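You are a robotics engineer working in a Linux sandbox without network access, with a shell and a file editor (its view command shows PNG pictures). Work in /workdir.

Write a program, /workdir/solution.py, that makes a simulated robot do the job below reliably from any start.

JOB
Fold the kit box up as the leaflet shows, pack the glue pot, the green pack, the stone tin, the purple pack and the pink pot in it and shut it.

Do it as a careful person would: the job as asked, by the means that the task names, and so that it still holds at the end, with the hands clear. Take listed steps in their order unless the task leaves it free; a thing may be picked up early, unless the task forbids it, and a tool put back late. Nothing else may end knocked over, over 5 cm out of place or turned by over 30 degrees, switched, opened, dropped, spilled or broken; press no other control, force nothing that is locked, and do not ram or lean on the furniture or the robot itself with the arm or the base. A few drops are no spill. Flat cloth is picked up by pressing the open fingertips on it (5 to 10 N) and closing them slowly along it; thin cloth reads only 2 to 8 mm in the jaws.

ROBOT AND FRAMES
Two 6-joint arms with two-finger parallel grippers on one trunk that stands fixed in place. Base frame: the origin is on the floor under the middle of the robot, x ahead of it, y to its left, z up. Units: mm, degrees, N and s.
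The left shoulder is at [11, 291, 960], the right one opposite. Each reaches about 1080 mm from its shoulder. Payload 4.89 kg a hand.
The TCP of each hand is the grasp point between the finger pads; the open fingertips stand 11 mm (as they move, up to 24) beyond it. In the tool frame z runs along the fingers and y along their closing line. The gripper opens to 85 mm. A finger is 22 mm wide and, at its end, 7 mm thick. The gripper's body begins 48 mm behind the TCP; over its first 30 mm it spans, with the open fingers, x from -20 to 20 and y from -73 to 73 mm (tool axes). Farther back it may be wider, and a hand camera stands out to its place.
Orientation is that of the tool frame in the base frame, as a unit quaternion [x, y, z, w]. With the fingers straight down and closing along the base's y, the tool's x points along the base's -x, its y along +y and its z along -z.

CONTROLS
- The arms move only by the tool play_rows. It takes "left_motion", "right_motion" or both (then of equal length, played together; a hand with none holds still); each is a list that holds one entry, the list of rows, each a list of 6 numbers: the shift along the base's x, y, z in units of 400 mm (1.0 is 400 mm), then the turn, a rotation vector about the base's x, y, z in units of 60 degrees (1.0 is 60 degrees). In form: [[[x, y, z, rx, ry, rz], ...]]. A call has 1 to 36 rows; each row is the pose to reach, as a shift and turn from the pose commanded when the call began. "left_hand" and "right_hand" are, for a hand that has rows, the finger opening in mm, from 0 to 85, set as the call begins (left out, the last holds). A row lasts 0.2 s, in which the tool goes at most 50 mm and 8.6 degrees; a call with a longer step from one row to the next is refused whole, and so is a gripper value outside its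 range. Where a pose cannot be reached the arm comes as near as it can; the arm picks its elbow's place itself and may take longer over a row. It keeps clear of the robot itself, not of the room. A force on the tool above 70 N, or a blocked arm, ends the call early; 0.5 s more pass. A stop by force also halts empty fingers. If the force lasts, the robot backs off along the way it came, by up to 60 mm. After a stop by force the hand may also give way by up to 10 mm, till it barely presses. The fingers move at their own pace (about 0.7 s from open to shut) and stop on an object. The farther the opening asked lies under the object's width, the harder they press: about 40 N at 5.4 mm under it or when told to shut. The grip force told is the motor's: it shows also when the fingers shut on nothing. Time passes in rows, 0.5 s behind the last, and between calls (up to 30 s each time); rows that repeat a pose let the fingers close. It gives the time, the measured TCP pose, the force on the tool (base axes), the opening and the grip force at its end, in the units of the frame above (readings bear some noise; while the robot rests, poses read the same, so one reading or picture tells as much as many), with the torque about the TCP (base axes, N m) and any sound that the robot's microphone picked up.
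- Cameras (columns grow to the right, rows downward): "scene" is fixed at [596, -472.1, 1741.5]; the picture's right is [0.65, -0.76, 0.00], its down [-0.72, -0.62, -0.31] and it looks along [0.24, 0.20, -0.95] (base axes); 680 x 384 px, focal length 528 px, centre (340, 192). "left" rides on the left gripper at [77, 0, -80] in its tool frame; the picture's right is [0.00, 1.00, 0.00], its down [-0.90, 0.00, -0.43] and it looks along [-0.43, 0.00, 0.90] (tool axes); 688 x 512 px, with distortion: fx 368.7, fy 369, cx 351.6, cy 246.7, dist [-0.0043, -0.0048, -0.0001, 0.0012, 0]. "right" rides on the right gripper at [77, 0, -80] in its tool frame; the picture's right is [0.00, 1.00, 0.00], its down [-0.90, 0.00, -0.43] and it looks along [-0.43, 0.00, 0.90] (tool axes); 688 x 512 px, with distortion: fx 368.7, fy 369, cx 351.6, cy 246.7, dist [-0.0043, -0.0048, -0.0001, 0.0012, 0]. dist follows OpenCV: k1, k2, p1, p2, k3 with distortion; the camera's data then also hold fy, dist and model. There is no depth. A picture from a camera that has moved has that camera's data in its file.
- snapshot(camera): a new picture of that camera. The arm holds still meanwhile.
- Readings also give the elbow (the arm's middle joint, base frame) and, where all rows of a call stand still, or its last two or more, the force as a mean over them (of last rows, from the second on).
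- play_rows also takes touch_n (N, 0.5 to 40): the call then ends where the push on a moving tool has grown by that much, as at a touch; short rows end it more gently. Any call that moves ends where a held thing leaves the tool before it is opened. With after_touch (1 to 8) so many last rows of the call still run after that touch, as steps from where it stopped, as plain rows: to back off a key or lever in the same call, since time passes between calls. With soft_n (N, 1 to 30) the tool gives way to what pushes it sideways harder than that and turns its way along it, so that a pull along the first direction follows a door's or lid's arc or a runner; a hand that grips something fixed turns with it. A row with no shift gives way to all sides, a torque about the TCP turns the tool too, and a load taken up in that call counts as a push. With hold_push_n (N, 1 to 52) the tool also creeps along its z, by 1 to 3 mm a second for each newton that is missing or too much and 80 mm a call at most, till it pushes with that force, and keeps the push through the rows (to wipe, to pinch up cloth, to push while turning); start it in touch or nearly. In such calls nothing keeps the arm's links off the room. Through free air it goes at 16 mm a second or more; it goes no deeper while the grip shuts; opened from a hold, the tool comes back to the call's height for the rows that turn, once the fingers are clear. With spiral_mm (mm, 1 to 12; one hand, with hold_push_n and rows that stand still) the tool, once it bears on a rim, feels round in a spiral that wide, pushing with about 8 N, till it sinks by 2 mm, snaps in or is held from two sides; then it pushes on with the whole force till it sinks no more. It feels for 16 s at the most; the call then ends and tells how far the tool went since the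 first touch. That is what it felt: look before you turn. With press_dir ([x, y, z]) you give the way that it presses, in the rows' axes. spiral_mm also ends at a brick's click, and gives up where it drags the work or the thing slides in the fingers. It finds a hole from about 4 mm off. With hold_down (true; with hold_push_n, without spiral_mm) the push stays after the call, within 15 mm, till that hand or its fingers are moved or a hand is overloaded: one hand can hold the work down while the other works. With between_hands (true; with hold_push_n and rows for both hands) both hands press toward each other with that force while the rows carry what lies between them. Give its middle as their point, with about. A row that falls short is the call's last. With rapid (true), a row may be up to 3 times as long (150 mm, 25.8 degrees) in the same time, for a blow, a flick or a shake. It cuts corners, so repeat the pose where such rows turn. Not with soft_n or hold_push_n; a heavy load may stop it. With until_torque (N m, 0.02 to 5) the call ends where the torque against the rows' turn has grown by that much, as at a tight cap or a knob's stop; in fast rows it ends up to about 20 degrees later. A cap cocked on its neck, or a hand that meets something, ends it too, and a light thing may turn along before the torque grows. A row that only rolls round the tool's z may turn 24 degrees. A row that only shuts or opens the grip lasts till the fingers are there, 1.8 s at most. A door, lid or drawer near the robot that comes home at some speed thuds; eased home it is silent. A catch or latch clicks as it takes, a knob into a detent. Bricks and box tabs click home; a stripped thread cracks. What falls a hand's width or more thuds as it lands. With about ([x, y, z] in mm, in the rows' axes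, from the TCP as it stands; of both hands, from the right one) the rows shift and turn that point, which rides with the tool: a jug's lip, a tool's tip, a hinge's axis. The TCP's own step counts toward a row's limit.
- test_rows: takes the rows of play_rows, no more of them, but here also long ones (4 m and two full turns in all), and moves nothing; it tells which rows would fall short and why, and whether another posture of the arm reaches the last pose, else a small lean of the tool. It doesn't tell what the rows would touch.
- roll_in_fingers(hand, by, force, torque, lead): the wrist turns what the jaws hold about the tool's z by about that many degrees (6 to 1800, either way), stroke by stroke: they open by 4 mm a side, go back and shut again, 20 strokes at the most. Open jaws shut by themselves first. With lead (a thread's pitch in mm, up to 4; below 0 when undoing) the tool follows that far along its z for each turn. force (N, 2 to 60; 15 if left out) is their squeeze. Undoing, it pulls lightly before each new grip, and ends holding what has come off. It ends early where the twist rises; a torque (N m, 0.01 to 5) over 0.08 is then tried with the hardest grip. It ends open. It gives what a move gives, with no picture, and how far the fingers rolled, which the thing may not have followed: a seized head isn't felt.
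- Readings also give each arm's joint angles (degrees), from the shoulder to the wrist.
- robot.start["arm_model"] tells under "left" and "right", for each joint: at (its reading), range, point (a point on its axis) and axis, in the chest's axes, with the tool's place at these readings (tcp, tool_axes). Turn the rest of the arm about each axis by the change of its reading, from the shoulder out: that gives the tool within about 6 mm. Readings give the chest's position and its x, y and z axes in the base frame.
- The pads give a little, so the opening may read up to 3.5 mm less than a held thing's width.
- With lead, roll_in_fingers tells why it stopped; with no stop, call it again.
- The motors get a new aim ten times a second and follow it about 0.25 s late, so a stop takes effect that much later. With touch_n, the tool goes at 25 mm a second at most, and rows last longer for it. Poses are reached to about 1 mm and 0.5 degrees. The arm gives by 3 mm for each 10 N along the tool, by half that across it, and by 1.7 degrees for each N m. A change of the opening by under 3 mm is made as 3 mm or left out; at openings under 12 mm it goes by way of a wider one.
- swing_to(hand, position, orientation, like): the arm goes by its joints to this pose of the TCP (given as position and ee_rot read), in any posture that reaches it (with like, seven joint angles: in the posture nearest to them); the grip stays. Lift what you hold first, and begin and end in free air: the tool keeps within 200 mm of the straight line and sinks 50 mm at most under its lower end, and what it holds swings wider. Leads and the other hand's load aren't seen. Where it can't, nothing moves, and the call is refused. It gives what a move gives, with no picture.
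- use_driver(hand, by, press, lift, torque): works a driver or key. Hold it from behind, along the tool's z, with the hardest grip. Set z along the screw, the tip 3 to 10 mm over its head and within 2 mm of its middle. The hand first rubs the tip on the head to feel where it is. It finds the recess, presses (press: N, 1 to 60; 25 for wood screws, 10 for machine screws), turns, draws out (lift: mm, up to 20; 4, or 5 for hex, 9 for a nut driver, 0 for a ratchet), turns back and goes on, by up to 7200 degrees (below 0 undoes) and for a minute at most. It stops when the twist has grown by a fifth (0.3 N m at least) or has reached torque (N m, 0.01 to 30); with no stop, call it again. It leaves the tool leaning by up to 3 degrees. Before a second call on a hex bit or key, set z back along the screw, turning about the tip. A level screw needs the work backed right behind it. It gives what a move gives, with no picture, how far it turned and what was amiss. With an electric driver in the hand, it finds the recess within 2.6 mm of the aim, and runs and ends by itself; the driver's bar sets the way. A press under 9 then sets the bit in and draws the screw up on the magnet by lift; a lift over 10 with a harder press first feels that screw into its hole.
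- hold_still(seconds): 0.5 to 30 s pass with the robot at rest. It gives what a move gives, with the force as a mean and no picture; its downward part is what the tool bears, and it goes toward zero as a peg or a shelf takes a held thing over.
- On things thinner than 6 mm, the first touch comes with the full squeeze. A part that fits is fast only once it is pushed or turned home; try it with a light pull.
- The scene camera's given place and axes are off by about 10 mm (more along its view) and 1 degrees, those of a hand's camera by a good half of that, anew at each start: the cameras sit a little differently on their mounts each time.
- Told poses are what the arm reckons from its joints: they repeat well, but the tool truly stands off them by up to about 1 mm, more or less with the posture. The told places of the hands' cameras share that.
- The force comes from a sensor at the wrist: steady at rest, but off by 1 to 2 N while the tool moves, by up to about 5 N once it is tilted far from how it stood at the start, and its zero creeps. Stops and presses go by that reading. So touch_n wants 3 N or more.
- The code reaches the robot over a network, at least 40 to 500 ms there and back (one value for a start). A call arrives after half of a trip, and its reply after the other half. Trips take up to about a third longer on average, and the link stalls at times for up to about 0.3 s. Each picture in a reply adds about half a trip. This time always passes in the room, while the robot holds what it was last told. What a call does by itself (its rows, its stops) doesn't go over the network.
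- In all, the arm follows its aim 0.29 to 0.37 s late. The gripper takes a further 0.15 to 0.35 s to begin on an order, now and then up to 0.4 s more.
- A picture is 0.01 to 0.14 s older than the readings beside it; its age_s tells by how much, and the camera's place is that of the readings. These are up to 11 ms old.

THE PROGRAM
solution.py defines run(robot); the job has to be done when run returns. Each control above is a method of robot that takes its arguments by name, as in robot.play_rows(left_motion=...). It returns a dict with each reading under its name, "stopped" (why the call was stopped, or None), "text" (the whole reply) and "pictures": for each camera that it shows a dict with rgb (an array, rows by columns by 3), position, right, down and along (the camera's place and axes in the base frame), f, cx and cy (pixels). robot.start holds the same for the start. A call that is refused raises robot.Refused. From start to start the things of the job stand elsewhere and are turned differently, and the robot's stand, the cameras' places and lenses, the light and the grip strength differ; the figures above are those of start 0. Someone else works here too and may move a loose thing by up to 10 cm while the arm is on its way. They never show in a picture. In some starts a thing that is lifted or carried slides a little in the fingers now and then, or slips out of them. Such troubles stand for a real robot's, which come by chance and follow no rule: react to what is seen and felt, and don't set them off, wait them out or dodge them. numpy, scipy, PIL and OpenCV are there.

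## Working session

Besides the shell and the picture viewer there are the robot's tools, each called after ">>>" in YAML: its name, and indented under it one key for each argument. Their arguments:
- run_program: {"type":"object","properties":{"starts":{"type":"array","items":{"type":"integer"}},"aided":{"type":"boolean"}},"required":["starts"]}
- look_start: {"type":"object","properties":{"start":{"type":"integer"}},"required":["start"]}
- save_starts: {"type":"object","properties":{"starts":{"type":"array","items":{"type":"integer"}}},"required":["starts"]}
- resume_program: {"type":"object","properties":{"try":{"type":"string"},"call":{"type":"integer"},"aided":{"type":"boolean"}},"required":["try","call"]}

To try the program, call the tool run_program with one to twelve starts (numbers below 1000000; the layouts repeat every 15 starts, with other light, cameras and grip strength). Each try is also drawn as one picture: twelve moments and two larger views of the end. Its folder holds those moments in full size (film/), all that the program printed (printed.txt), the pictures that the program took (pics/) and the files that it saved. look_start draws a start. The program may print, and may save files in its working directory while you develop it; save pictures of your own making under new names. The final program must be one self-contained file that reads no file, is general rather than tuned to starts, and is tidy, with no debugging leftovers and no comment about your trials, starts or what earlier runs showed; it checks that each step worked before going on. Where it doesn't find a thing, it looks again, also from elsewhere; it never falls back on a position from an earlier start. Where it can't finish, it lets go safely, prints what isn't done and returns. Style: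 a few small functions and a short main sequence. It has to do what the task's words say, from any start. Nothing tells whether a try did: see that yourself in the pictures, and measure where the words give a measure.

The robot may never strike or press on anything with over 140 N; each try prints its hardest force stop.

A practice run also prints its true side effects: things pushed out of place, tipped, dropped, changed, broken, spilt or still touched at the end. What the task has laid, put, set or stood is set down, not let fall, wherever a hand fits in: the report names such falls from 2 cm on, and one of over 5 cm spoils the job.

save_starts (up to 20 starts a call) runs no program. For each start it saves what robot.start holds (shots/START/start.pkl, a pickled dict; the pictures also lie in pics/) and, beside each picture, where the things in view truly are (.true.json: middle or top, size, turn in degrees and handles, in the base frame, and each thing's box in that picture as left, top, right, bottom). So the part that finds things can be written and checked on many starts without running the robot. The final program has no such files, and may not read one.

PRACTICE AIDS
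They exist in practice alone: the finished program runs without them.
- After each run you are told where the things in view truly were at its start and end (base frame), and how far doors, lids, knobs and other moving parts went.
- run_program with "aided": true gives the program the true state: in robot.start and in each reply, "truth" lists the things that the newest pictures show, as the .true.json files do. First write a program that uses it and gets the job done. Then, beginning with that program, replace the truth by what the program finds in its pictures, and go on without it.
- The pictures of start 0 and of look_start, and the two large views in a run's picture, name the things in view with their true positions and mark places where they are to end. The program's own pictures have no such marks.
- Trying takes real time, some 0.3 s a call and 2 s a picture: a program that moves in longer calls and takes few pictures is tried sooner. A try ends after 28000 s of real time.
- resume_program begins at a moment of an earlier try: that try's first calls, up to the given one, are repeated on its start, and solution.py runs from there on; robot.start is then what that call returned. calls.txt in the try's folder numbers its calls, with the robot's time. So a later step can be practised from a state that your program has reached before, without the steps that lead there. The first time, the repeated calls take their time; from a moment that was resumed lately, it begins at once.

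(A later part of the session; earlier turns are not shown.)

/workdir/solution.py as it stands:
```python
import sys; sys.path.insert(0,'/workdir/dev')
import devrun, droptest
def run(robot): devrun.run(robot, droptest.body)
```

```bash
cd /workdir; cp dev/kit_v3.py solution.py; cat dev/droptest.py; cat dev/devrun.py; for s in 60 61 62 63; do echo "=== $s"; grep -E "CASE|RESULT|DROP|Trouble|Done|BOX|STUCK|Stuck" runs/042_start$s/log.txt | sed -n '/CASE/,$p' | cut -c1-200 | head -70; done
```

```text
"""practice only: each thing is let fall once near the box's wall, or is taken 14 mm too high"""
import kit, numpy as np
from kit import *
from spy import log, f1
def body(r):
    rng=np.random.default_rng(int(r.start['pictures']['scene']['rgb'].sum())); S={'drop':None,'high':0}
    play=Arms.play
    def play2(s,paths,**o):
        p=paths.get('right')
        if S['drop'] and p and len(paths)==1 and s.holds('right') and 'touch_n' not in o:
            L=[S['box'].local(q[0]+q[1].apply([0,0,16])) for q in [s.aim['right']]+p]
            k=next((i for i in range(len(p)) if L[i+1][0]<S['drop']<=L[i][0] and L[i+1][1]>-90),None)
            if k is not None:
                a=([s.aim['right']]+p)[k]; t=(L[k][0]-S['drop'])/(L[k][0]-L[k+1][0]); S['drop']=None
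                why=play(s,{'right':p[:k]+[(a[0]+(p[k][0]-a[0])*t,p[k][1])]},**o)
                if why: return why
                log('DROP now'); play(s,{'right':[s.aim['right']]*1+p[k:]},right_hand=float(s.gap('right')+6)); return ''
        return play(s,paths,**o)
    Arms.play=play2
    grasp=Packer.grasp
    def grasp2(s,item,grip):
        g=s.eye.seen[item]; s.eye.seen[item]=g._replace(place=g.place+UP*S['high']); S['high']=0
        try: grasp(s,item,grip)
        finally: s.eye.seen[item]=g
    Packer.grasp=grasp2
    pack=Job.pack
    def pack2(s,item):
        c=rng.choice([118,102,94,86,78,70,55,0]); log('CASE',item.name,c); S.update(drop=c,high=0 if c else 12,box=s.eye.box)
        try: pack(s,item); log('RESULT ok',item.name,c)
        except Stuck as e: log('RESULT FAIL',item.name,c,e); s.let_go(); s.withdraw()
        S.update(drop=None,high=0)
    Job.pack=pack2
    kit.run(r)
    log('FINAL',[(i.name,r.truth[i.name]['centre'],r.truth[i.name]['tilt']) for i in ITEMS])
"""dev harness: logs vision against truth"""
import kit, numpy as np, traceback, pickle
from spy import *
def tbox(T):
    if 'kit box' not in T: return None
    b=T['kit box']; c=np.array(b['centre'][:2]); P=[(0,0)];Q=[c]
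    for n,l in (('front wall',(0,80.5)),('back wall',(0,-80)),('left side',(86,0)),('right side',(-86,0)),('lid',(0,-133)),('lid flap',(0,-285)),('inner wall',(0,139.3))):
        t=T.get('kit box '+n)
        if t and abs(t['pivot'][2]-741)<2: P.append(l);Q.append(t['pivot'][:2])
    P=np.array(P)@[1,1j]; Q=np.array(Q)@[1,1j]
    yaw=np.degrees(np.angle(np.sum((Q-Q.mean())*np.conj(P-P.mean())))) if len(P)>1 else b['yaw']%360-180
    o=Q.mean()-P.mean()*np.exp(1j*np.radians(yaw)); return np.array([o.real,o.imag,yaw])
def install(r):
    kit.print=lambda *a: (log('##',*a),print(*a))[0]
    fb=kit.find_box
    def find_box(picture,near,edges):
        b=fb(picture,near,edges); t=tbox(r.now)
        if b: e=np.r_[b.origin[:2],b.yaw]; log('BOX',len(edges),f1(e),'err',f1(e-t) if t is not None else None,'share %.2f'%kit.fit_box([picture],b,edges)[1])
        else: log('BOX none')
        return b
    kit.find_box=find_box
    fi=kit.Eye.find_item
    def find_item(s,item):
        g=fi(s,item); t=r.truth.get(item.name)
        log('ITEM',item.name,'%.2f'%g.score,f1(g.place),g.yaw,'err',t and (f1(g.place[:2]-t['centre'][:2]),(g.yaw-t['yaw']+90)%180-90,t['centre'][2],t['tilt'])); return g
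    kit.Eye.find_item=find_item
    ib=kit.Eye.is_bare
    def is_bare(s,*p,**k):
        v=ib(s,*p,**k); log('BARE',p,v,r.state()); return v
    kit.Eye.is_bare=is_bare
    pl=kit.Packer.plan
    def plan(s,item,*g):
        v=pl(s,item,*g); log('PLAN',item.name,v,[f1(x) for x in g]); return v
    kit.Packer.plan=plan
    sv=kit.Eye.survey
    def survey(s):
        sv(s); log('SURVEY',f1(s.tray),f1(s.mount),f1(s.box.origin),s.box.yaw); pickle.dump((s.tray,s.mount,s.table),open('cal.pkl','wb'))
    kit.Eye.survey=survey
def run(robot,body=None):
    r=Spy(robot); install(r)
    try: (body or kit.run)(r)
    except Exception: log('ERR',traceback.format_exc())
    log('END',r.last['time'])
=== 60
CASE glue pot 102
BOX 116 [702.1 -49.6 0.9] err [0.0 -1.0 -0.1] share 0.97
DROP now
## Trouble in the step 'pack the glue pot': it is not in the fingers
BOX 116 [701.3 -49.4 1.0] err [0.1 -0.5 -0.2] share 0.97
RESULT FAIL glue pot 102 the glue pot is not to be seen
CASE green pack 118
BOX 116 [701.5 -49.3 0.9] err [0.3 -0.4 -0.2] share 0.97
DROP now
## Trouble in the step 'pack the green pack': it is not in the fingers
BOX 116 [701.4 -49.3 1.0] err [0.2 -0.4 -0.2] share 0.96
BOX 116 [701.6 -49.5 1.0] err [0.2 -0.6 -0.3] share 0.97
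## Done: pack the green pack
RESULT ok green pack 118
CASE stone tin 55
BOX 116 [701.6 -49.6 1.0] err [0.1 -0.8 -0.3] share 0.97
DROP now
## Trouble in the step 'pack the stone tin': it is not in the fingers
BOX 116 [701.6 -49.4 1.0] err [0.1 -0.5 -0.2] share 0.97
## Trouble in the step 'pack the stone tin': something is in the fingers' way
BOX 116 [701.8 -49.7 1.0] err [0.3 -0.8 -0.3] share 0.97
## Trouble in the step 'pack the stone tin': something is in the fingers' way
BOX 116 [698.2 -49.4 0.5] err [0.2 -0.5 -0.2] share 0.99
## Trouble in the step 'pack the stone tin': something is in the fingers' way
BOX 116 [696.0 -49.4 0.1] err [0.3 -0.8 -0.2] share 0.98
## Trouble in the step 'pack the stone tin': something is in the fingers' way
BOX 116 [695.7 -49.4 0.1] err [0.0 -0.8 -0.3] share 0.99
BOX 116 [625.4 -50.5 0.2] err [0.3 -0.9 -0.1] share 0.54
## Trouble in the step 'pack the stone tin': something is in the fingers' way
BOX 116 [625.5 -50.6 0.3] err [0.4 -1.0 0.0] share 0.55
RESULT FAIL stone tin 55 it did not work in several goes
CASE purple pack 0
BOX 116 [625.8 -50.7 0.3] err [0.7 -1.1 0.1] share 0.55
BOX 116 [625.7 -50.6 0.3] err [0.7 -0.7 0.3] share 0.57
## Done: pack the purple pack
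RESULT ok purple pack 0
CASE pink pot 0
BOX 116 [625.9 -50.6 0.4] err [0.9 -0.7 0.4] share 0.56
BOX 116 [625.6 -50.7 0.3] err [0.6 -0.8 0.3] share 0.57
## Done: pack the pink pot
RESULT ok pink pot 0
BOX 116 [625.9 -50.3 0.3] err [0.9 -0.4 0.3] share 0.56
## Done: shut the lid
=== 61
CASE glue pot 0
BOX 116 [701.2 -48.4 0.5] err [-0.4 0.0 -0.5] share 0.98
BOX 116 [701.4 -48.5 0.5] err [-0.2 -0.1 -0.5] share 0.99
## Done: pack the glue pot
RESULT ok glue pot 0
CASE green pack 78
BOX 116 [701.4 -48.4 0.5] err [-0.2 -0.0 -0.6] share 1.00
DROP now
## Trouble in the step 'pack the green pack': it is not in the fingers
BOX 116 [701.3 -48.7 0.6] err [-0.3 -0.3 -0.4] share 0.99
## Trouble in the step 'pack the green pack': something is in the fingers' way
BOX 116 [701.1 -48.7 0.7] err [-0.3 -0.0 -0.3] share 0.99
BOX none
BOX none
BOX none
RESULT FAIL green pack 78 the box is not to be seen
CASE stone tin 55
BOX none
BOX none
BOX none
RESULT FAIL stone tin 55 the box is not to be seen
CASE purple pack 102
BOX 116 [695.5 -121.4 0.2] err [5.8 5.0 -90.2] share 0.43
## Trouble in the step 'pack the purple pack': something is in the fingers' way
BOX none
BOX none
BOX none
RESULT FAIL purple pack 102 the box is not to be seen
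CASE pink pot 102
BOX none
BOX none
BOX none
RESULT FAIL pink pot 102 the box is not to be seen
BOX none
BOX none
BOX none
## Trouble in the step 'shut the lid': the box is not to be seen
BOX none
BOX none
BOX none
## Trouble in the step 'shut the lid': the box is not to be seen
BOX none
BOX none
BOX none
## Trouble in the step 'shut the lid': the box is not to be seen
=== 62
CASE glue pot 94
BOX 116 [701.1 -97.3 0.7] err [0.1 -0.2 -0.0] share 1.00
DROP now
## Trouble in the step 'pack the glue pot': it is not in the fingers
BOX 116 [700.5 -97.4 0.7] err [-0.1 -0.0 -0.3] share 1.00
RESULT FAIL glue pot 94 the glue pot is not to be seen
CASE green pack 55
BOX 116 [700.3 -97.6 0.6] err [-0.3 -0.2 -0.4] share 0.98
DROP now
## Trouble in the step 'pack the green pack': it is not in the fingers
BOX 116 [700.3 -97.7 0.4] err [0.0 -0.6 -0.3] share 0.97
BOX 116 [700.4 -98.0 0.6] err [0.1 -0.9 -0.2] share 0.97
## Done: pack the green pack
RESULT ok green pack 55
CASE stone tin 86
BOX 116 [700.5 -97.6 0.6] err [0.2 -0.5 -0.1] share 0.99
DROP now
## Trouble in the step 'pack the stone tin': it is not in the fingers
BOX 116 [700.7 -97.7 0.6] err [-0.3 -0.3 -0.3] share 0.97
RESULT FAIL stone tin 86 the stone tin is not to be seen
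CASE purple pack 102
BOX 116 [700.7 -97.8 0.6] err [-0.4 -0.4 -0.4] share 0.97
DROP now
## Trouble in the step 'pack the purple pack': it is not in the fingers
BOX 116 [700.9 -97.6 0.7] err [-0.2 -0.2 -0.2] share 0.97
BOX 116 [700.6 -97.6 0.7] err [-0.5 -0.2 -0.3] share 0.97
## Done: pack the purple pack
RESULT ok purple pack 102
CASE pink pot 70
BOX 116 [700.6 -97.5 0.6] err [-0.4 -0.1 -0.3] share 0.97
DROP now
## Trouble in the step 'pack the pink pot': it is not in the fingers
BOX 116 [700.7 -97.4 0.7] err [-0.3 0.0 -0.3] share 0.97
BOX 116 [709.4 -112.5 9.9] err [-0.6 -0.7 -0.1] share 0.98
BOX none
BOX none
BOX none
RESULT FAIL pink pot 70 the box is not to be seen
BOX none
BOX none
BOX none
## Trouble in the step 'shut the lid': the box is not to be seen
BOX none
BOX none
BOX none
## Trouble in the step 'shut the lid': the box is not to be seen
BOX none
BOX none
BOX none
## Trouble in the step 'shut the lid': the box is not to be seen
=== 63
CASE glue pot 118
BOX 116 [702.6 -49.9 0.6] err [0.6 -1.0 -0.0] share 0.98
DROP now
## Trouble in the step 'pack the glue pot': it is not in the fingers
BOX 116 [702.5 -49.8 0.5] err [0.5 -0.9 -0.2] share 0.91
BOX 116 [702.5 -49.5 0.5] err [0.5 -0.7 -0.2] share 0.98
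## Done: pack the glue pot
RESULT ok glue pot 118
CASE green pack 94
BOX 116 [702.6 -49.4 0.6] err [0.6 -0.5 -0.1] share 0.97
DROP now
## Trouble in the step 'pack the green pack': it is not in the fingers
BOX 116 [702.4 -49.6 0.5] err [0.5 -0.7 -0.2] share 0.88
BOX 116 [702.5 -49.6 0.6] err [0.6 -0.7 -0.0] share 0.98
## Done: pack the green pack
RESULT ok green pack 94
CASE stone tin 118
BOX 116 [702.4 -49.8 0.5] err [0.4 -0.9 -0.1] share 0.97
DROP now
## Trouble in the step 'pack the stone tin': it is not in the fingers
BOX 116 [701.8 -49.8 0.2] err [0.5 -0.7 0.2] share 0.91
BOX 116 [701.6 -49.9 0.3] err [0.3 -0.8 0.3] share 0.98
## Done: pack the stone tin
RESULT ok stone tin 118
CASE purple pack 78
BOX 116 [701.7 -49.4 0.3] err [0.4 -0.3 0.2] share 0.98
## Trouble in the step 'pack the purple pack': it is not in the fingers
BOX 116 [702.0 -49.7 0.3] err [0.7 -0.6 0.2] share 0.97
BOX 116 [701.6 -49.9 0.2] err [0.4 -0.7 0.1] share 0.98
## Done: pack the purple pack
RESULT ok purple pack 78
CASE pink pot 70
BOX 116 [701.8 -49.7 0.3] err [0.5 -0.5 0.2] share 1.00
DROP now
## Trouble in the step 'pack the pink pot': it is not in the fingers
BOX 116 [702.0 -49.7 0.2] err [0.7 -0.6 0.1] share 1.00
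BOX 116 [711.6 -65.3 10.8] err [0.6 -1.3 0.1] share 0.97
BOX 116 [711.5 -65.5 10.8] err [0.5 -0.4 0.1] share 0.94
BOX 116 [724.7 -78.5 20.7] err [0.7 -0.9 0.2] share 0.95
BOX none
BOX none
BOX none
RESULT FAIL pink pot 70 the box is not to be seen
BOX none
BOX none
BOX none
## Trouble in the step 'shut the lid': the box is not to be seen
BOX none
BOX none
BOX none
## Trouble in the step 'shut the lid': the box is not to be seen
BOX none
BOX none
BOX none
## Trouble in the step 'shut the lid': the box is not to be seen
```

```bash
cd /workdir; for s in 62 63; do echo "=== $s"; sed -n '/CASE pink pot/,$p' runs/042_start$s/log.txt | cut -c1-260 | head -60; done
```

```text
=== 62
CASE pink pot 70
484 1159s R[685.9 -38.6 1024.6] F[0.6 0.1 -0.1] g85/0   | RS=89 LS=89 RF=90 LF=90 RB=85 FW=90 WT=87 IW=92 @701,-97,741,1,t0
BOX 116 [700.6 -97.5 0.6] err [-0.4 -0.1 -0.3] share 0.97
486 1163s R[903.6 -409.4 1024.3] F[1.7 0.7 0.6] g85/0  WALL4 | RF=90 LB=85 FL=63 RW=95 LW=97 @701,-97,741,1,t0
ITEM pink pot 0.91 [965.9 -437.9 741.7] 0 err ('[0.9 -0.9]', -87.0, 753.0, 0)
PLAN pink pot Grip(heading=0, lean=0, width=34, askew=0) []
488 1166s R[965.4 -438.0 819.4] F[1.3 0.3 0.3] g52/0  WALL-24 | RF=90 LB=85 BW=35 FL=63 LW=97 @701,-97,741,1,t0
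489 1169s R[965.6 -438.3 774.1] F[1.3 0.2 0.3] g52/0  WALL-24 | 
490 1171s R[965.6 -438.3 774.3] F[1.6 0.3 0.4] g34/18  WALL-24 | 
491 1173s R[965.6 -438.2 826.6] F[1.3 0.5 -0.1] g34/18  WALL-24 | 
492 1179s R[770.0 -50.6 852.3] F[1.9 0.7 -0.3] g34/18  WALL15 | RS=89 LS=89 RF=90 LF=90 LB=85 FW=90 WT=87 IW=92 BW=35 @701,-97,741,1,t0
DROP now
493 1181s R[695.6 -51.8 853.2] F[2.1 0.6 -0.2] g40/0   | RS=89 LS=89 RF=90 LF=90 RB=85 LB=85 FW=90 WT=87 IW=92 @701,-97,741,1,t0
## Trouble in the step 'pack the pink pot': it is not in the fingers
494 1183s R[695.7 -51.7 853.0] F[2.1 0.7 0.0] g56/0   | 
495 1185s R[695.3 -51.6 923.5] F[1.2 0.3 -0.3] g56/0   | 
496 1186s L[560.1 289.9 961.6] F[-0.7 0.5 1.0] g0/22   | 
497 1187s R[695.6 -51.7 941.5] F[1.9 0.5 0.3] g56/0   | 
498 1191s R[685.8 -38.7 1025.2] F[1.5 0.4 -0.9] g85/0   | RS=89 LS=89 RF=90 LF=90 RB=85 FW=90 WT=87 IW=92 @701,-97,741,1,t0
BOX 116 [700.7 -97.4 0.7] err [-0.3 0.0 -0.3] share 0.97
500 1194s R[903.7 -409.5 1023.2] F[1.6 0.5 0.4] g85/0  WALL4 | RF=90 LB=85 FL=63 RW=95 LW=97 @701,-97,741,1,t0
502 1198s R[872.4 -148.1 1020.3] F[1.4 0.2 0.8] g85/0   | LS=89 LF=90 LB=85 WT=87 BW=35 FL=63 LW=97 @701,-97,741,1,t0
504 1201s R[897.0 -397.9 1025.9] F[1.7 1.3 0.0] g85/0  WALL13 | RF=90 LB=85 FL=63 RW=95 LW=97 @701,-97,741,1,t0
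506 1205s R[754.0 -98.1 1024.5] F[1.3 0.4 -0.6] g85/0   | LS=89 LF=90 LB=85 FW=90 WT=87 IW=92 FL=63 LW=97 @701,-97,741,1,t0
508 1208s R[855.7 -278.7 1030.6] F[1.2 0.7 0.0] g85/0   | LS=89 LB=85 BW=35 FL=63 RW=95 LW=97 @701,-97,741,1,t0
510 1211s R[798.3 1.7 1024.8] F[1.8 0.3 0.7] g85/0   | LS=89 RF=90 LF=90 LB=85 FW=90 WT=87 IW=92 @701,-97,741,1,t0
ITEM pink pot 0.73 [769.7 -45.7 741.7] 0 err ('[0.7 5.3]', 29.0, 756.0, 0)
PLAN pink pot Grip(heading=-80, lean=0, width=34, askew=0) []
512 1216s R[769.5 -45.9 819.3] F[1.7 1.0 0.8] g52/0   | RS=89 LS=89 RF=90 LF=90 LB=85 FW=90 WT=87 IW=92 @701,-97,741,1,t0
513 1219s R[769.5 -45.9 774.1] F[1.5 0.3 0.5] g52/0   | 
514 1225s R[769.4 -46.0 774.6] F[1.7 0.2 0.4] g36/14   | RS=89 LS=90 RF=90 LF=90 LB=86 FW=90 WT=87 IW=92 @711,-112,741,11,t0
515 1228s R[769.5 -45.4 826.1] F[1.6 0.1 -1.7] g36/14   | RS=89 LS=89 RF=90 LF=90 LB=85 FW=90 WT=87 IW=92 @711,-110,789,10,t3
516 1234s R[695.7 -51.6 853.4] F[1.8 0.7 -1.3] g36/13   | RS=89 LS=89 RF=90 LF=90 LB=85 FW=90 WT=87 IW=92 LW=97 @764,3,815,-179,t4
517 1237s R[696.2 -51.4 800.6] F[1.6 0.6 0.4] g36/14 stopped in row 13 (right hand): the force on the tool change  | RS=89 LS=91 RF=90 LF=90 LB=87 FW=90 WT=87 IW=92 @765,3,767,-179,t4
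518 1244s R[768.8 -46.4 803.9] F[2.1 1.1 -1.6] g36/14   | RS=89 LS=89 RF=90 LF=90 LB=84 FW=90 WT=87 IW=92 @710,-109,762,10,t9
519 1246s R[769.0 -45.9 773.1] F[2.0 1.2 0.9] g36/13 stopped in row 7 (right hand): the force on the tool changed  | RS=89 LS=90 RF=90 LF=90 LB=85 FW=90 WT=87 IW=92 @710,-112,741,10,t0
520 1249s R[769.0 -46.0 773.2] F[1.9 1.1 0.5] g48/0   | 
521 1251s R[769.1 -45.5 843.2] F[1.5 0.4 -0.8] g48/0   | 
522 1252s L[559.9 290.0 961.7] F[-1.0 1.0 0.2] g0/22   | 
523 1253s R[769.4 -45.6 940.8] F[1.9 0.1 -0.2] g48/0   | 
524 1256s R[687.0 -38.1 1024.6] F[1.2 0.6 -0.2] g85/0   | RS=89 LS=90 RF=90 LF=90 RB=84 FW=90 WT=87 IW=92 @710,-112,741,10,t0
BOX 116 [709.4 -112.5 9.9] err [-0.6 -0.7 -0.1] share 0.98
526 1258s R[773.3 -46.1 1030.3] F[1.2 0.0 -0.2] g85/0   | LS=90 RF=90 LF=90 LB=85 FW=90 WT=87 IW=92 LW=97 @710,-112,741,10,t0
528 1261s R[872.7 -148.0 1020.4] F[1.9 0.9 0.7] g85/0   | LS=90 LF=90 LB=85 WT=87 BW=32 FL=63 LW=97 @710,-112,741,10,t0
530 1264s R[897.6 -398.4 1025.8] F[1.7 1.4 0.8] g85/0  WALL12 | LB=85 BW=32 FL=63 RW=95 LW=97 @710,-112,741,10,t0
532 1268s R[754.1 -97.9 1024.6] F[1.8 0.6 -0.7] g85/0   | RS=89 LS=90 RF=90 LF=90 LB=85 FW=90 WT=87 IW=92 LW=97 @710,-112,741,10,t0
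534 1271s R[856.5 -278.4 1030.3] F[1.4 0.7 -0.4] g85/0   | LS=90 LB=85 BW=32 FL=63 RW=95 LW=97 @710,-112,741,10,t0
536 1274s R[798.7 2.5 1024.2] F[1.6 -0.2 0.7] g85/0   | LS=90 RF=90 LF=90 LB=85 FW=90 WT=87 IW=92 @710,-112,741,10,t0
ITEM pink pot 0.72 [769.6 -45.8 741.7] 0 err ('[1.6 5.2]', 25.0, 756.0, 0)
PLAN pink pot Grip(heading=-70, lean=0, width=34, askew=0) []
538 1279s R[770.1 -45.4 819.0] F[1.4 0.4 0.5] g52/0   | RS=89 LS=90 RF=90 LF=90 LB=85 FW=90 WT=87 IW=92 @710,-112,741,10,t0
539 1282s R[770.2 -45.8 773.6] F[1.7 0.2 0.5] g52/0   | 
540 1288s R[770.1 -45.8 774.0] F[2.1 0.0 -0.2] g36/14   | RS=89 LS=90 RF=90 LF=90 LB=85 FW=90 WT=87 IW=92 @730,-128,741,24,t0
541 1292s R[769.8 -46.0 826.2] F[2.4 0.8 -0.1] g36/16   | RS=89 LS=89 RF=90 LF=90 LB=84 FW=90 WT=87 IW=92 @725,-124,788,21,t4
542 1298s R[697.4 -68.3 853.5] F[2.0 0.3 -1.7] g36/16   | LS=89 RF=90 LF=90 LB=84 FW=90 WT=87 IW=92 FL=63 LW=97 @756,0,816,-170,t4
543 1302s R[698.4 -68.2 795.2] F[1.7 0.3 0.2] g36/17 stopped in row 13 (right hand): the held thing left the tool  | RS=89 LS=90 RF=90 LF=90 LB=85 FW=90 WT=87 IW=92 FL=63 @756,2,763,-170,t1
544 1303s R[698.0 -68.4 784.1] F[2.0 0.6 -1.2] g36/16 stopped in row 6 (right hand): the force on the tool changed  | RS=89 LS=90 RF=90 LF=90 LB=86 FW=90 WT=87 IW=92 FL=63 @755,5,763,-170,t10
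545 1306s R[697.5 -67.5 785.0] F[1.5 -0.2 0.4] g48/0   | RS=89 LS=90 RF=90 LF=90 LB=85 FW=90 WT=87 IW=92 FL=63 @755,5,763,-169,t0
546 1308s R[697.0 -67.8 855.0] F[2.0 0.5 -0.1] g48/0   | 
547 1309s L[560.0 290.1 961.6] F[-0.9 0.7 0.7] g0/21   | 
=== 63
CASE pink pot 70
517 1179s R[687.0 9.3 1023.9] F[-0.7 -0.5 -0.5] g85/0   | RS=89 LS=89 RF=90 LF=90 RB=85 FW=90 WT=84 IW=96 @701,-49,741,0,t0
BOX 116 [701.8 -49.7 0.3] err [0.5 -0.5 0.2] share 1.00
519 1182s R[894.6 -359.5 1025.5] F[-0.6 0.5 -0.6] g85/0   | RF=90 FW=90 WT=84 FL=63 LW=96 @701,-49,741,0,t0
ITEM pink pot 0.91 [945.9 -360.8 741.5] 0 err ('[1.9 -0.8]', 62.0, 753.0, 0)
PLAN pink pot Grip(heading=0, lean=0, width=34, askew=0) []
521 1185s R[946.4 -361.2 819.0] F[-0.4 -0.1 0.9] g52/0   | RF=90 LB=85 BW=36 FL=63 LW=96 @701,-49,741,0,t0
522 1188s R[946.1 -361.3 773.7] F[-0.4 0.1 0.3] g52/0   | 
523 1190s R[946.1 -361.3 773.9] F[-0.7 -0.1 0.3] g34/17   | 
524 1192s R[946.0 -361.4 825.6] F[-0.2 -0.8 -0.3] g34/17   | 
525 1197s R[771.3 -4.3 851.6] F[-0.5 -0.3 -0.4] g34/17   | RS=89 LS=89 RF=90 LF=90 LB=85 FW=90 WT=84 IW=96 BW=36 @701,-49,741,0,t0
DROP now
526 1199s R[697.8 -4.2 852.2] F[0.4 -0.7 0.1] g39/0   | RS=89 LS=89 RF=90 LF=90 RB=85 LB=85 FW=90 WT=84 IW=96 @701,-49,741,0,t0
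## Trouble in the step 'pack the pink pot': it is not in the fingers
527 1201s R[697.9 -4.1 852.3] F[-0.3 -0.6 -0.5] g55/0   | 
528 1203s R[697.3 -4.2 922.7] F[-1.3 -0.5 -0.6] g55/0   | 
529 1204s L[559.9 289.9 961.3] F[-0.1 0.1 -0.7] g0/31   | 
530 1205s R[697.6 -4.1 940.6] F[-0.4 0.0 -0.1] g55/0   | 
531 1208s R[687.6 9.7 1024.5] F[-0.8 -1.0 0.1] g85/0   | RS=89 LS=89 RF=90 LF=90 RB=85 FW=90 WT=84 IW=96 @701,-49,741,0,t0
BOX 116 [702.0 -49.7 0.2] err [0.7 -0.6 0.1] share 1.00
533 1212s R[895.8 -361.5 1025.5] F[0.4 0.0 0.0] g85/0   | RF=90 FW=90 WT=84 FL=63 LW=96 @701,-49,741,0,t0
535 1215s R[863.8 -100.2 1016.6] F[-0.4 -0.3 0.2] g85/0   | LS=89 LF=90 LB=85 WT=84 FL=63 LW=96 @701,-49,741,0,t0
537 1218s R[895.9 -351.0 1025.1] F[-0.6 -0.4 -0.3] g85/0   | RF=90 FW=90 WT=84 FL=63 LW=96 @701,-49,741,0,t0
539 1222s R[741.4 -50.5 1026.5] F[-0.5 -0.3 0.2] g85/0   | LS=89 LF=90 LB=85 FW=90 WT=84 IW=96 FL=63 LW=96 @701,-49,741,0,t0
541 1224s R[850.3 -230.7 1029.7] F[-1.0 0.1 -0.7] g85/0   | LS=89 LB=85 BW=36 FL=63 RW=97 LW=96 @701,-49,741,0,t0
543 1228s R[783.8 49.5 1019.9] F[-0.3 0.0 0.1] g85/0   | LS=89 RF=90 LF=90 LB=85 FW=90 WT=84 IW=96 @701,-49,741,0,t0
ITEM pink pot 0.73 [769.9 -0.6 741.5] 0 err ('[-0.1 5.4]', -13.0, 756.0, 0)
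PLAN pink pot Grip(heading=-80, lean=0, width=34, askew=0) []
545 1232s R[770.1 -1.2 818.7] F[-0.1 0.0 -0.6] g52/0   | RS=89 LS=89 RF=90 LF=90 LB=85 FW=90 WT=84 IW=96 @701,-49,741,0,t0
546 1235s R[769.9 -1.5 774.1] F[-0.7 -0.5 0.3] g52/0   | 
547 1241s R[770.4 -0.9 773.7] F[-0.9 -1.0 0.8] g36/18   | RS=89 LS=89 RF=90 LF=90 LB=85 FW=90 WT=84 IW=96 @711,-64,741,11,t0
548 1243s R[770.3 -1.8 825.0] F[-0.7 -0.3 -2.6] g36/19   | RS=89 LS=89 RF=90 LF=90 LB=84 FW=90 WT=84 IW=96 BW=33 @711,-64,791,10,t1
549 1249s R[697.7 -4.6 852.5] F[0.0 0.2 -2.7] g36/18   | RS=89 LS=89 RF=90 LF=90 LB=84 FW=90 WT=84 IW=96 LW=96 @766,47,817,-179,t2
550 1253s R[698.0 -4.0 794.7] F[-0.5 -0.4 -1.1] g36/19 stopped in row 14 (right hand): the force on the tool change  | RS=89 LS=89 RF=90 LF=90 LB=85 FW=90 WT=84 IW=96 @767,48,763,-179,t2
551 1260s R[770.2 -1.0 803.1] F[-0.8 -1.0 -1.7] g36/19   | RS=89 LS=89 RF=90 LF=90 LB=84 FW=90 WT=84 IW=96 @711,-64,770,10,t2
552 1262s R[770.1 -1.2 773.4] F[-1.0 -1.2 4.0] g36/19   | RS=89 LS=89 RF=90 LF=90 LB=85 FW=90 WT=84 IW=96 @711,-64,741,11,t0
553 1264s R[770.0 -1.3 773.5] F[-0.5 -0.1 0.0] g48/0   | 
554 1266s R[770.0 -1.1 840.4] F[-0.1 -0.2 -1.2] g48/0   | 
555 1267s L[560.4 289.8 961.3] F[-0.1 -0.1 -0.3] g0/30   | 
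556 1268s R[769.9 -1.2 940.5] F[-0.8 0.6 -0.3] g48/0   | RS=89 LS=89 RF=90 LF=90 LB=85 FW=90 WT=84 IW=96 BW=33 @711,-64,741,11,t0
557 1272s R[687.2 9.5 1024.1] F[-0.6 -0.6 0.3] g85/0   | RS=89 LS=89 RF=90 LF=90 RB=84 FW=90 WT=84 IW=96 @711,-64,741,11,t0
BOX 116 [711.6 -65.3 10.8] err [0.6 -1.3 0.1] share 0.97
559 1273s R[759.1 -1.6 1029.3] F[-0.6 -0.1 -0.1] g85/0   | RS=89 LS=89 RF=90 LF=90 LB=85 FW=90 WT=84 IW=96 @711,-64,741,11,t0
561 1276s R[863.0 -100.6 1017.0] F[-0.7 1.1 -0.7] g85/0   | LS=89 LF=90 LB=85 WT=84 BW=33 FL=63 LW=96 @711,-64,741,11,t0
563 1279s R[895.2 -350.9 1024.4] F[-0.6 0.5 0.2] g85/0   | LB=85 WT=84 FL=63 RW=97 LW=96 @711,-64,741,11,t0
565 1282s R[741.6 -50.3 1026.6] F[-0.8 -0.1 0.2] g85/0   | RS=89 LS=89 RF=90 LF=90 LB=85 FW=90 WT=84 IW=96 LW=96 @711,-64,741,11,t0
567 1285s R[849.1 -230.9 1029.2] F[-0.5 -0.3 -0.6] g85/0   | LS=89 LB=85 BW=33 FL=63 RW=97 LW=96 @711,-64,741,11,t0
569 1288s R[783.7 50.3 1020.2] F[-0.3 -0.3 -0.5] g85/0   | LS=89 RF=90 LF=90 LB=85 FW=90 WT=84 IW=96 @711,-64,741,11,t0
ITEM pink pot 0.72 [770.3 -0.1 741.5] 0 err ('[1.3 5.9]', -12.0, 756.0, 0)
PLAN pink pot Grip(heading=-80, lean=0, width=34, askew=0) []
571 1293s R[769.7 -0.9 818.6] F[-0.2 -0.4 0.7] g52/0   | RS=89 LS=89 RF=90 LF=90 LB=85 FW=90 WT=84 IW=96 @711,-64,741,11,t0
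572 1296s R[770.0 -0.7 774.0] F[-0.1 -0.2 0.8] g52/0   | 
573 1302s R[770.0 -0.6 774.2] F[-0.4 -0.1 0.4] g36/19   | RS=89 LS=89 RF=90 LF=90 LB=85 FW=90 WT=84 IW=96 @711,-64,741,10,t0
574 1304s R[770.6 -0.2 825.3] F[0.2 -0.5 -2.2] g36/19   | RS=89 LS=89 RF=90 LF=90 LB=84 FW=90 WT=84 IW=96 BW=33 @712,-64,790,10,t1
575 1310s R[698.8 -21.0 851.9] F[-0.2 -0.1 -2.0] g36/18   | LS=89 RF=90 LF=90 LB=84 FW=90 WT=84 IW=96 FL=63 LW=96 @757,43,816,-169,t2
576 1314s R[699.4 -20.9 794.6] F[-0.4 -1.0 -1.2] g36/19 stopped in row 14 (right hand): the force on the tool change  | LS=89 RF=90 LF=90 LB=84 FW=90 WT=84 IW=96 FL=63 LW=96 @758,44,764,-169,t3
577 1320s R[769.9 -0.4 803.3] F[-0.4 -0.1 -1.5] g36/19   | RS=89 LS=89 RF=90 LF=90 LB=84 FW=90 WT=84 IW=96 @712,-65,770,11,t2
578 1323s R[769.8 -0.3 773.9] F[-0.9 -0.7 0.9] g36/19 stopped in row 7 (right hand): the force on the tool changed  | RS=89 LS=89 RF=90 LF=90 LB=85 FW=90 WT=84 IW=96 @711,-65,741,11,t0
579 1325s R[769.7 -0.3 773.9] F[-0.1 -0.1 0.6] g48/0   | 
580 1327s R[770.5 -0.9 843.6] F[-0.5 -0.6 -0.7] g48/0   | 
```

```bash
cd /workdir; echo "=== 61"; sed -n '/CASE green pack/,/RESULT/p' runs/042_start61/log.txt | cut -c1-260 | head -60; cat dev/spy.py
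```

```text
=== 61
CASE green pack 78
406 1091s R[686.0 11.1 1024.5] F[-0.1 -1.3 -0.7] g85/0   | RS=89 LS=89 RF=90 LF=90 RB=86 FW=90 WT=84 IW=95 @702,-48,741,1,t0
BOX 116 [701.4 -48.4 0.5] err [-0.2 -0.0 -0.6] share 1.00
408 1095s R[874.5 -291.8 1028.0] F[-0.7 0.5 -0.2] g85/0   | RF=90 LB=85 WT=84 FL=62 RW=95 LW=98 @702,-48,741,1,t0
ITEM green pack 0.94 [904.1 -291.9 741.8] 22 err ('[0.1 -0.9]', 0.0, 750.0, 0)
PLAN green pack Grip(heading=22, lean=0, width=34, askew=0) []
410 1098s R[903.7 -291.9 815.5] F[0.0 -1.1 0.2] g52/0   | LS=89 LB=85 BW=36 FL=62 RW=95 LW=98 @702,-48,741,1,t0
411 1101s R[903.7 -291.8 769.8] F[-0.2 -0.7 0.4] g52/0   | 
412 1104s R[903.7 -291.8 770.1] F[0.1 -0.7 0.7] g34/18   | 
413 1106s R[903.3 -291.8 821.7] F[0.0 -0.3 -1.2] g34/18   | 
414 1110s R[778.0 -48.3 847.4] F[0.5 -0.7 -0.1] g34/19   | LS=89 RF=90 LF=90 RB=86 LB=85 FW=90 WT=84 IW=95 BW=36 @702,-48,741,1,t0
DROP now
415 1113s R[696.4 -48.8 849.0] F[0.3 -0.7 0.2] g40/0   | RS=89 LS=89 RF=90 LF=90 RB=86 LB=85 FW=90 WT=84 IW=95 @702,-48,741,1,t0
## Trouble in the step 'pack the green pack': it is not in the fingers
416 1115s R[696.5 -48.7 849.0] F[0.3 -0.9 0.3] g56/0   | 
417 1117s R[696.6 -49.1 918.5] F[0.7 -0.6 -0.3] g56/0   | 
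418 1119s L[559.8 289.7 960.1] F[-0.8 -1.3 0.6] g0/34   | 
419 1120s R[696.1 -49.1 940.6] F[-0.4 -0.5 -0.1] g56/0   | 
420 1122s R[686.4 11.8 1024.5] F[0.0 -1.1 -0.2] g85/0   | RS=89 LS=89 RF=90 LF=90 RB=86 FW=90 WT=84 IW=95 @702,-48,741,1,t0
BOX 116 [701.3 -48.7 0.6] err [-0.3 -0.3 -0.4] share 0.99
422 1125s R[874.2 -291.9 1028.3] F[-0.2 -0.5 0.1] g85/0   | RF=90 LB=85 WT=84 FL=62 RW=95 LW=98 @702,-48,741,1,t0
424 1129s R[862.7 -99.4 1017.0] F[0.4 -1.2 -0.4] g85/0   | LS=89 LF=90 LB=85 WT=84 FL=62 LW=98 @702,-48,741,1,t0
426 1132s R[895.3 -350.0 1024.8] F[0.4 0.3 0.5] g85/0   | RF=90 FW=90 WT=84 FL=62 LW=98 @702,-48,741,1,t0
428 1136s R[741.3 -49.8 1026.6] F[-0.4 -1.1 0.1] g85/0   | LS=89 LF=90 LB=85 FW=90 WT=84 IW=95 FL=62 LW=98 @702,-48,741,1,t0
430 1140s R[849.6 -229.7 1029.3] F[0.0 -0.8 0.3] g85/0   | LS=89 LB=85 BW=36 FL=62 RW=95 LW=98 @702,-48,741,1,t0
432 1144s R[783.5 50.5 1020.7] F[0.9 -0.7 0.1] g85/0   | LS=89 RF=90 LF=90 LB=85 FW=90 WT=84 IW=95 @702,-48,741,1,t0
ITEM green pack 0.72 [772.0 -61.0 741.8] -64 err ('[5.0 -6.0]', 24.0, 766.0, 90)
PLAN green pack Grip(heading=-64, lean=0, width=34, askew=0) []
434 1148s R[771.1 -60.5 814.5] F[0.6 -0.6 0.7] g52/0   | LS=89 RF=90 LF=90 RB=86 LB=85 FW=90 WT=84 IW=95 BW=36 @702,-48,741,1,t0
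435 1150s R[772.2 -60.6 811.6] F[0.0 -0.6 0.6] g52/0 stopped in row 4 (right hand): the force on the tool changed  | LS=89 RF=90 LF=90 RB=86 LB=85 FW=90 WT=84 IW=95 BW=36 @702,-49,741,1,t0
## Trouble in the step 'pack the green pack': something is in the fingers' way
436 1152s R[771.0 -60.1 811.8] F[0.1 -0.8 0.0] g68/0   | LS=89 RF=90 LF=90 RB=86 LB=85 FW=90 WT=84 IW=95 BW=36 @701,-49,741,1,t0
437 1154s R[770.8 -60.9 882.4] F[-0.3 -0.3 -0.5] g68/0   | LS=89 LF=90 RB=86 LB=85 FW=90 WT=84 IW=95 BW=36 LW=98 @701,-49,741,1,t0
438 1156s L[559.7 290.0 960.1] F[-0.2 -1.3 -0.1] g0/34   | 
439 1157s R[771.0 -61.0 941.4] F[0.3 -0.2 -0.5] g68/0   | LS=89 LF=90 LB=85 FW=90 WT=84 IW=95 BW=36 LW=98 @701,-49,741,1,t0
440 1160s R[685.8 10.7 1024.9] F[-0.6 -0.8 0.0] g85/0   | RS=89 LS=89 RF=90 LF=90 RB=86 FW=90 WT=84 IW=95 @701,-49,741,1,t0
BOX 116 [701.1 -48.7 0.7] err [-0.3 -0.0 -0.3] share 0.99
442 1162s R[777.2 -61.3 1030.0] F[-0.3 -0.2 -0.5] g85/0   | LS=89 LF=90 LB=85 FW=90 WT=84 IW=95 FL=62 LW=98 @701,-49,741,1,t0
444 1165s R[862.4 -100.0 1017.5] F[0.2 -0.5 -0.2] g85/0   | LS=89 LF=90 LB=85 WT=84 FL=62 LW=98 @701,-49,741,1,t0
446 1169s R[894.4 -350.6 1025.5] F[-0.1 0.0 0.3] g85/0   | RF=90 FW=90 WT=84 FL=62 LW=98 @701,-49,741,1,t0
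448 1173s R[740.9 -50.5 1027.4] F[-0.4 -1.6 -0.7] g85/0   | LS=89 LF=90 LB=85 FW=90 WT=84 IW=95 FL=62 LW=98 @701,-49,741,1,t0
450 1176s R[848.5 -230.2 1030.3] F[-0.2 -0.7 -1.2] g85/0   | LS=89 LB=85 BW=36 FL=62 RW=95 LW=98 @701,-49,741,1,t0
452 1180s R[782.5 50.3 1020.4] F[-0.3 -0.6 0.6] g85/0   | LS=89 RF=90 LF=90 LB=85 FW=90 WT=84 IW=95 @701,-49,741,1,t0
ITEM green pack 0.72 [772.0 -61.2 741.8] -64 err ('[6.0 -6.2]', 24.0, 766.0, 90)
PLAN green pack Grip(heading=-64, lean=0, width=34, askew=0) []
454 1184s R[770.9 -61.6 815.3] F[0.0 -0.1 -0.5] g52/0   | LS=89 RF=90 LF=90 RB=86 LB=85 FW=90 WT=84 IW=95 BW=36 @701,-49,741,1,t0
455 1188s R[771.3 -61.4 769.8] F[-0.1 -0.6 0.7] g52/0   | 
456 1190s R[771.2 -61.4 769.9] F[-0.3 -0.5 0.3] g30/1   | LS=89 RF=90 LF=90 RB=86 LB=85 FW=90 WT=84 IW=95 BW=35 @692,-51,741,1,t0
457 1192s R[771.3 -61.4 770.0] F[0.1 -0.3 0.2] g26/0   | LS=89 RF=90 LF=90 RB=86 LB=85 FW=90 WT=84 IW=95 BW=33 @698,-82,741,21,t0
458 1195s R[771.3 -61.5 769.9] F[0.5 -0.5 0.1] g23/0   | LS=89 RF=90 LF=90 RB=86 LB=85 FW=90 WT=84 IW=95 BW=33 @699,-89,741,26,t0
459 1197s R[771.3 -61.5 770.0] F[0.8 -0.2 0.3] g22/12   | 
460 1199s R[771.0 -61.5 821.8] F[1.2 -1.0 -1.7] g22/12   | LS=89 RF=90 LF=90 RB=86 LB=84 FW=90 WT=84 IW=95 BW=33 @699,-88,791,26,t1
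461 1202s R[695.9 -50.0 849.2] F[1.0 -0.5 -1.3] g22/12   | LS=89 RF=90 LF=90 RB=86 LB=84 FW=90 WT=84 IW=95 BW=33 @689,-126,818,90,t1
462 1207s R[696.3 -50.2 769.8] F[0.0 -0.5 0.4] g22/16 stopped in row 17 (right hand): the force on the tool change  | LS=90 RF=90 LF=90 RB=86 LB=85 FW=90 WT=84 IW=95 BW=33 @690,-127,741,90,t0
463 1209s R[696.3 -50.2 769.9] F[-0.2 -0.8 -0.4] g34/0   | 
464 1212s R[696.1 -49.7 839.9] F[0.1 -0.6 -0.6] g34/0   | 
465 1213s L[559.7 290.0 960.1] F[0.1 -0.8 0.6] g0/35   | 
466 1214s R[695.5 -49.8 940.6] F[-0.3 -0.5 -0.1] g34/0   | LS=90 LF=90 RB=86 LB=85 FW=90 WT=84 IW=95 BW=33 LW=97 @690,-127,741,90,t0
467 1216s R[686.0 11.3 1024.1] F[-0.2 -0.8 -0.3] g85/0   | LS=90 LF=90 LB=85 FW=90 WT=84 IW=95 LW=97 @690,-127,741,90,t0
BOX none
"""dev wrapper: logs calls, clearances and truth"""
import numpy as np, builtins, json, pickle
from kin import *
SH={'right side':'RS','left side':'LS','right front ear':'RF','left front ear':'LF','right back ear':'RB','left back ear':'LB','front wall':'FW','wall top':'WT','inner wall':'IW','back wall':'BW','lid':'LID','lid flap':'FL','right lid wing':'RW','left lid wing':'LW'}
def log(*a):
    with open('log.txt','a') as f: builtins.print(*a,file=f)
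def f1(v): return '['+' '.join(f'{x:.1f}' for x in v)+']'
class Spy:
    def __init__(s,robot,check=True):
        s.r=robot; s.start=robot.start; s.Refused=robot.Refused; s.last=robot.start; s.truth={}; s.now={}; s.n=0; s.K=load(7); s.check=check; s.shown=''
        s.upd(robot.start)
    def upd(s,r):
        s.now={t['name']:t for t in r.get('truth') or []}; s.truth.update(s.now)
    def ang(s,k): return s.truth['kit box '+{v:k for k,v in SH.items()}[k]]['now']
    def state(s):
        b=s.now.get('kit box')
        return ' '.join(f"{v}={s.now['kit box '+k]['now']:.0f}" for k,v in SH.items() if 'kit box '+k in s.now and abs(s.now['kit box '+k]['now'])>1.5)+(f" @{b['centre'][0]:.0f},{b['centre'][1]:.0f},{b['centre'][2]:.0f},{b['yaw']%360-180:.0f},t{b['tilt']}" if b else '')
    def clear(s,kw):
        l=s.last; out=[]; n=max(len(kw.get(h+'_motion',[[]])[0]) for h in ('left','right'))
        q={h:np.array(l[h+'_joint angles'])[IDX] for h in s.K}; m=[999,999,999]
        for i in sorted(set(list(range(2,n,3))+[n-1])):
            S={}
            for h in s.K:
                if h+'_motion' in kw:
                    row=np.array(kw[h+'_motion'][0][i]); p=np.array(l[h+'_position'])+row[:3]*400; R=Rot.from_rotvec(row[3:]*60,degrees=True)*Rot.from_quat(l[h+'_ee_rot'])
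                    q[h],e=s.K[h].ik(p,R.as_matrix(),q[h],25)
                    if e>2: out.append(f'IK!{h}{e:.0f}')
                S[h]=arm_spheres(s.K[h],q[h],kw.get(h+'_hand',l[h+'_finger_gap']))
            a,b=np.vstack(S['left']),np.vstack(S['right'])
            m[0]=min(m[0],gapd(a,b)); m[1]=min(m[1],(b[:,1]-b[:,3]).min()+590)
        if m[0]<25: out.append(f'ARMS{m[0]:.0f}')
        if m[1]<25: out.append(f'WALL{m[1]:.0f}')
        return ' '.join(sorted(set(out)))
    def __getattr__(s,name):
        def call(**kw):
            c=s.clear(kw) if name=='play_rows' and s.check else ''
            r=getattr(s.r,name)(**kw); s.upd(r); s.n+=1
            if 'time' in r:
                s.last=r
                odd=[f'{k}: {v}'[:140] for k,v in r.items() if not k.startswith('stopped') and not any(k.endswith(e) for e in ('position','ee_rot','force','torque','gap','angles','elbow','axes','text','time','truth','pictures',' of','pressing with'))]
                hs=[h for h in ('left','right') if h+'_motion' in kw] or ['left','right']
                st=s.state(); 
                log(f"{s.n} {r['time']:.0f}s",*[f"{h[0].upper()}{f1(r[h+'_position'])} F{f1(r[h+'_force'])} g{r[h+'_finger_gap']:.0f}/{r[h+'_finger_force']:.0f}" for h in hs],(r['stopped'] or '')[:60],*odd,c,'|',st if st!=s.shown else ''); s.shown=st
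            return r
        return call
```

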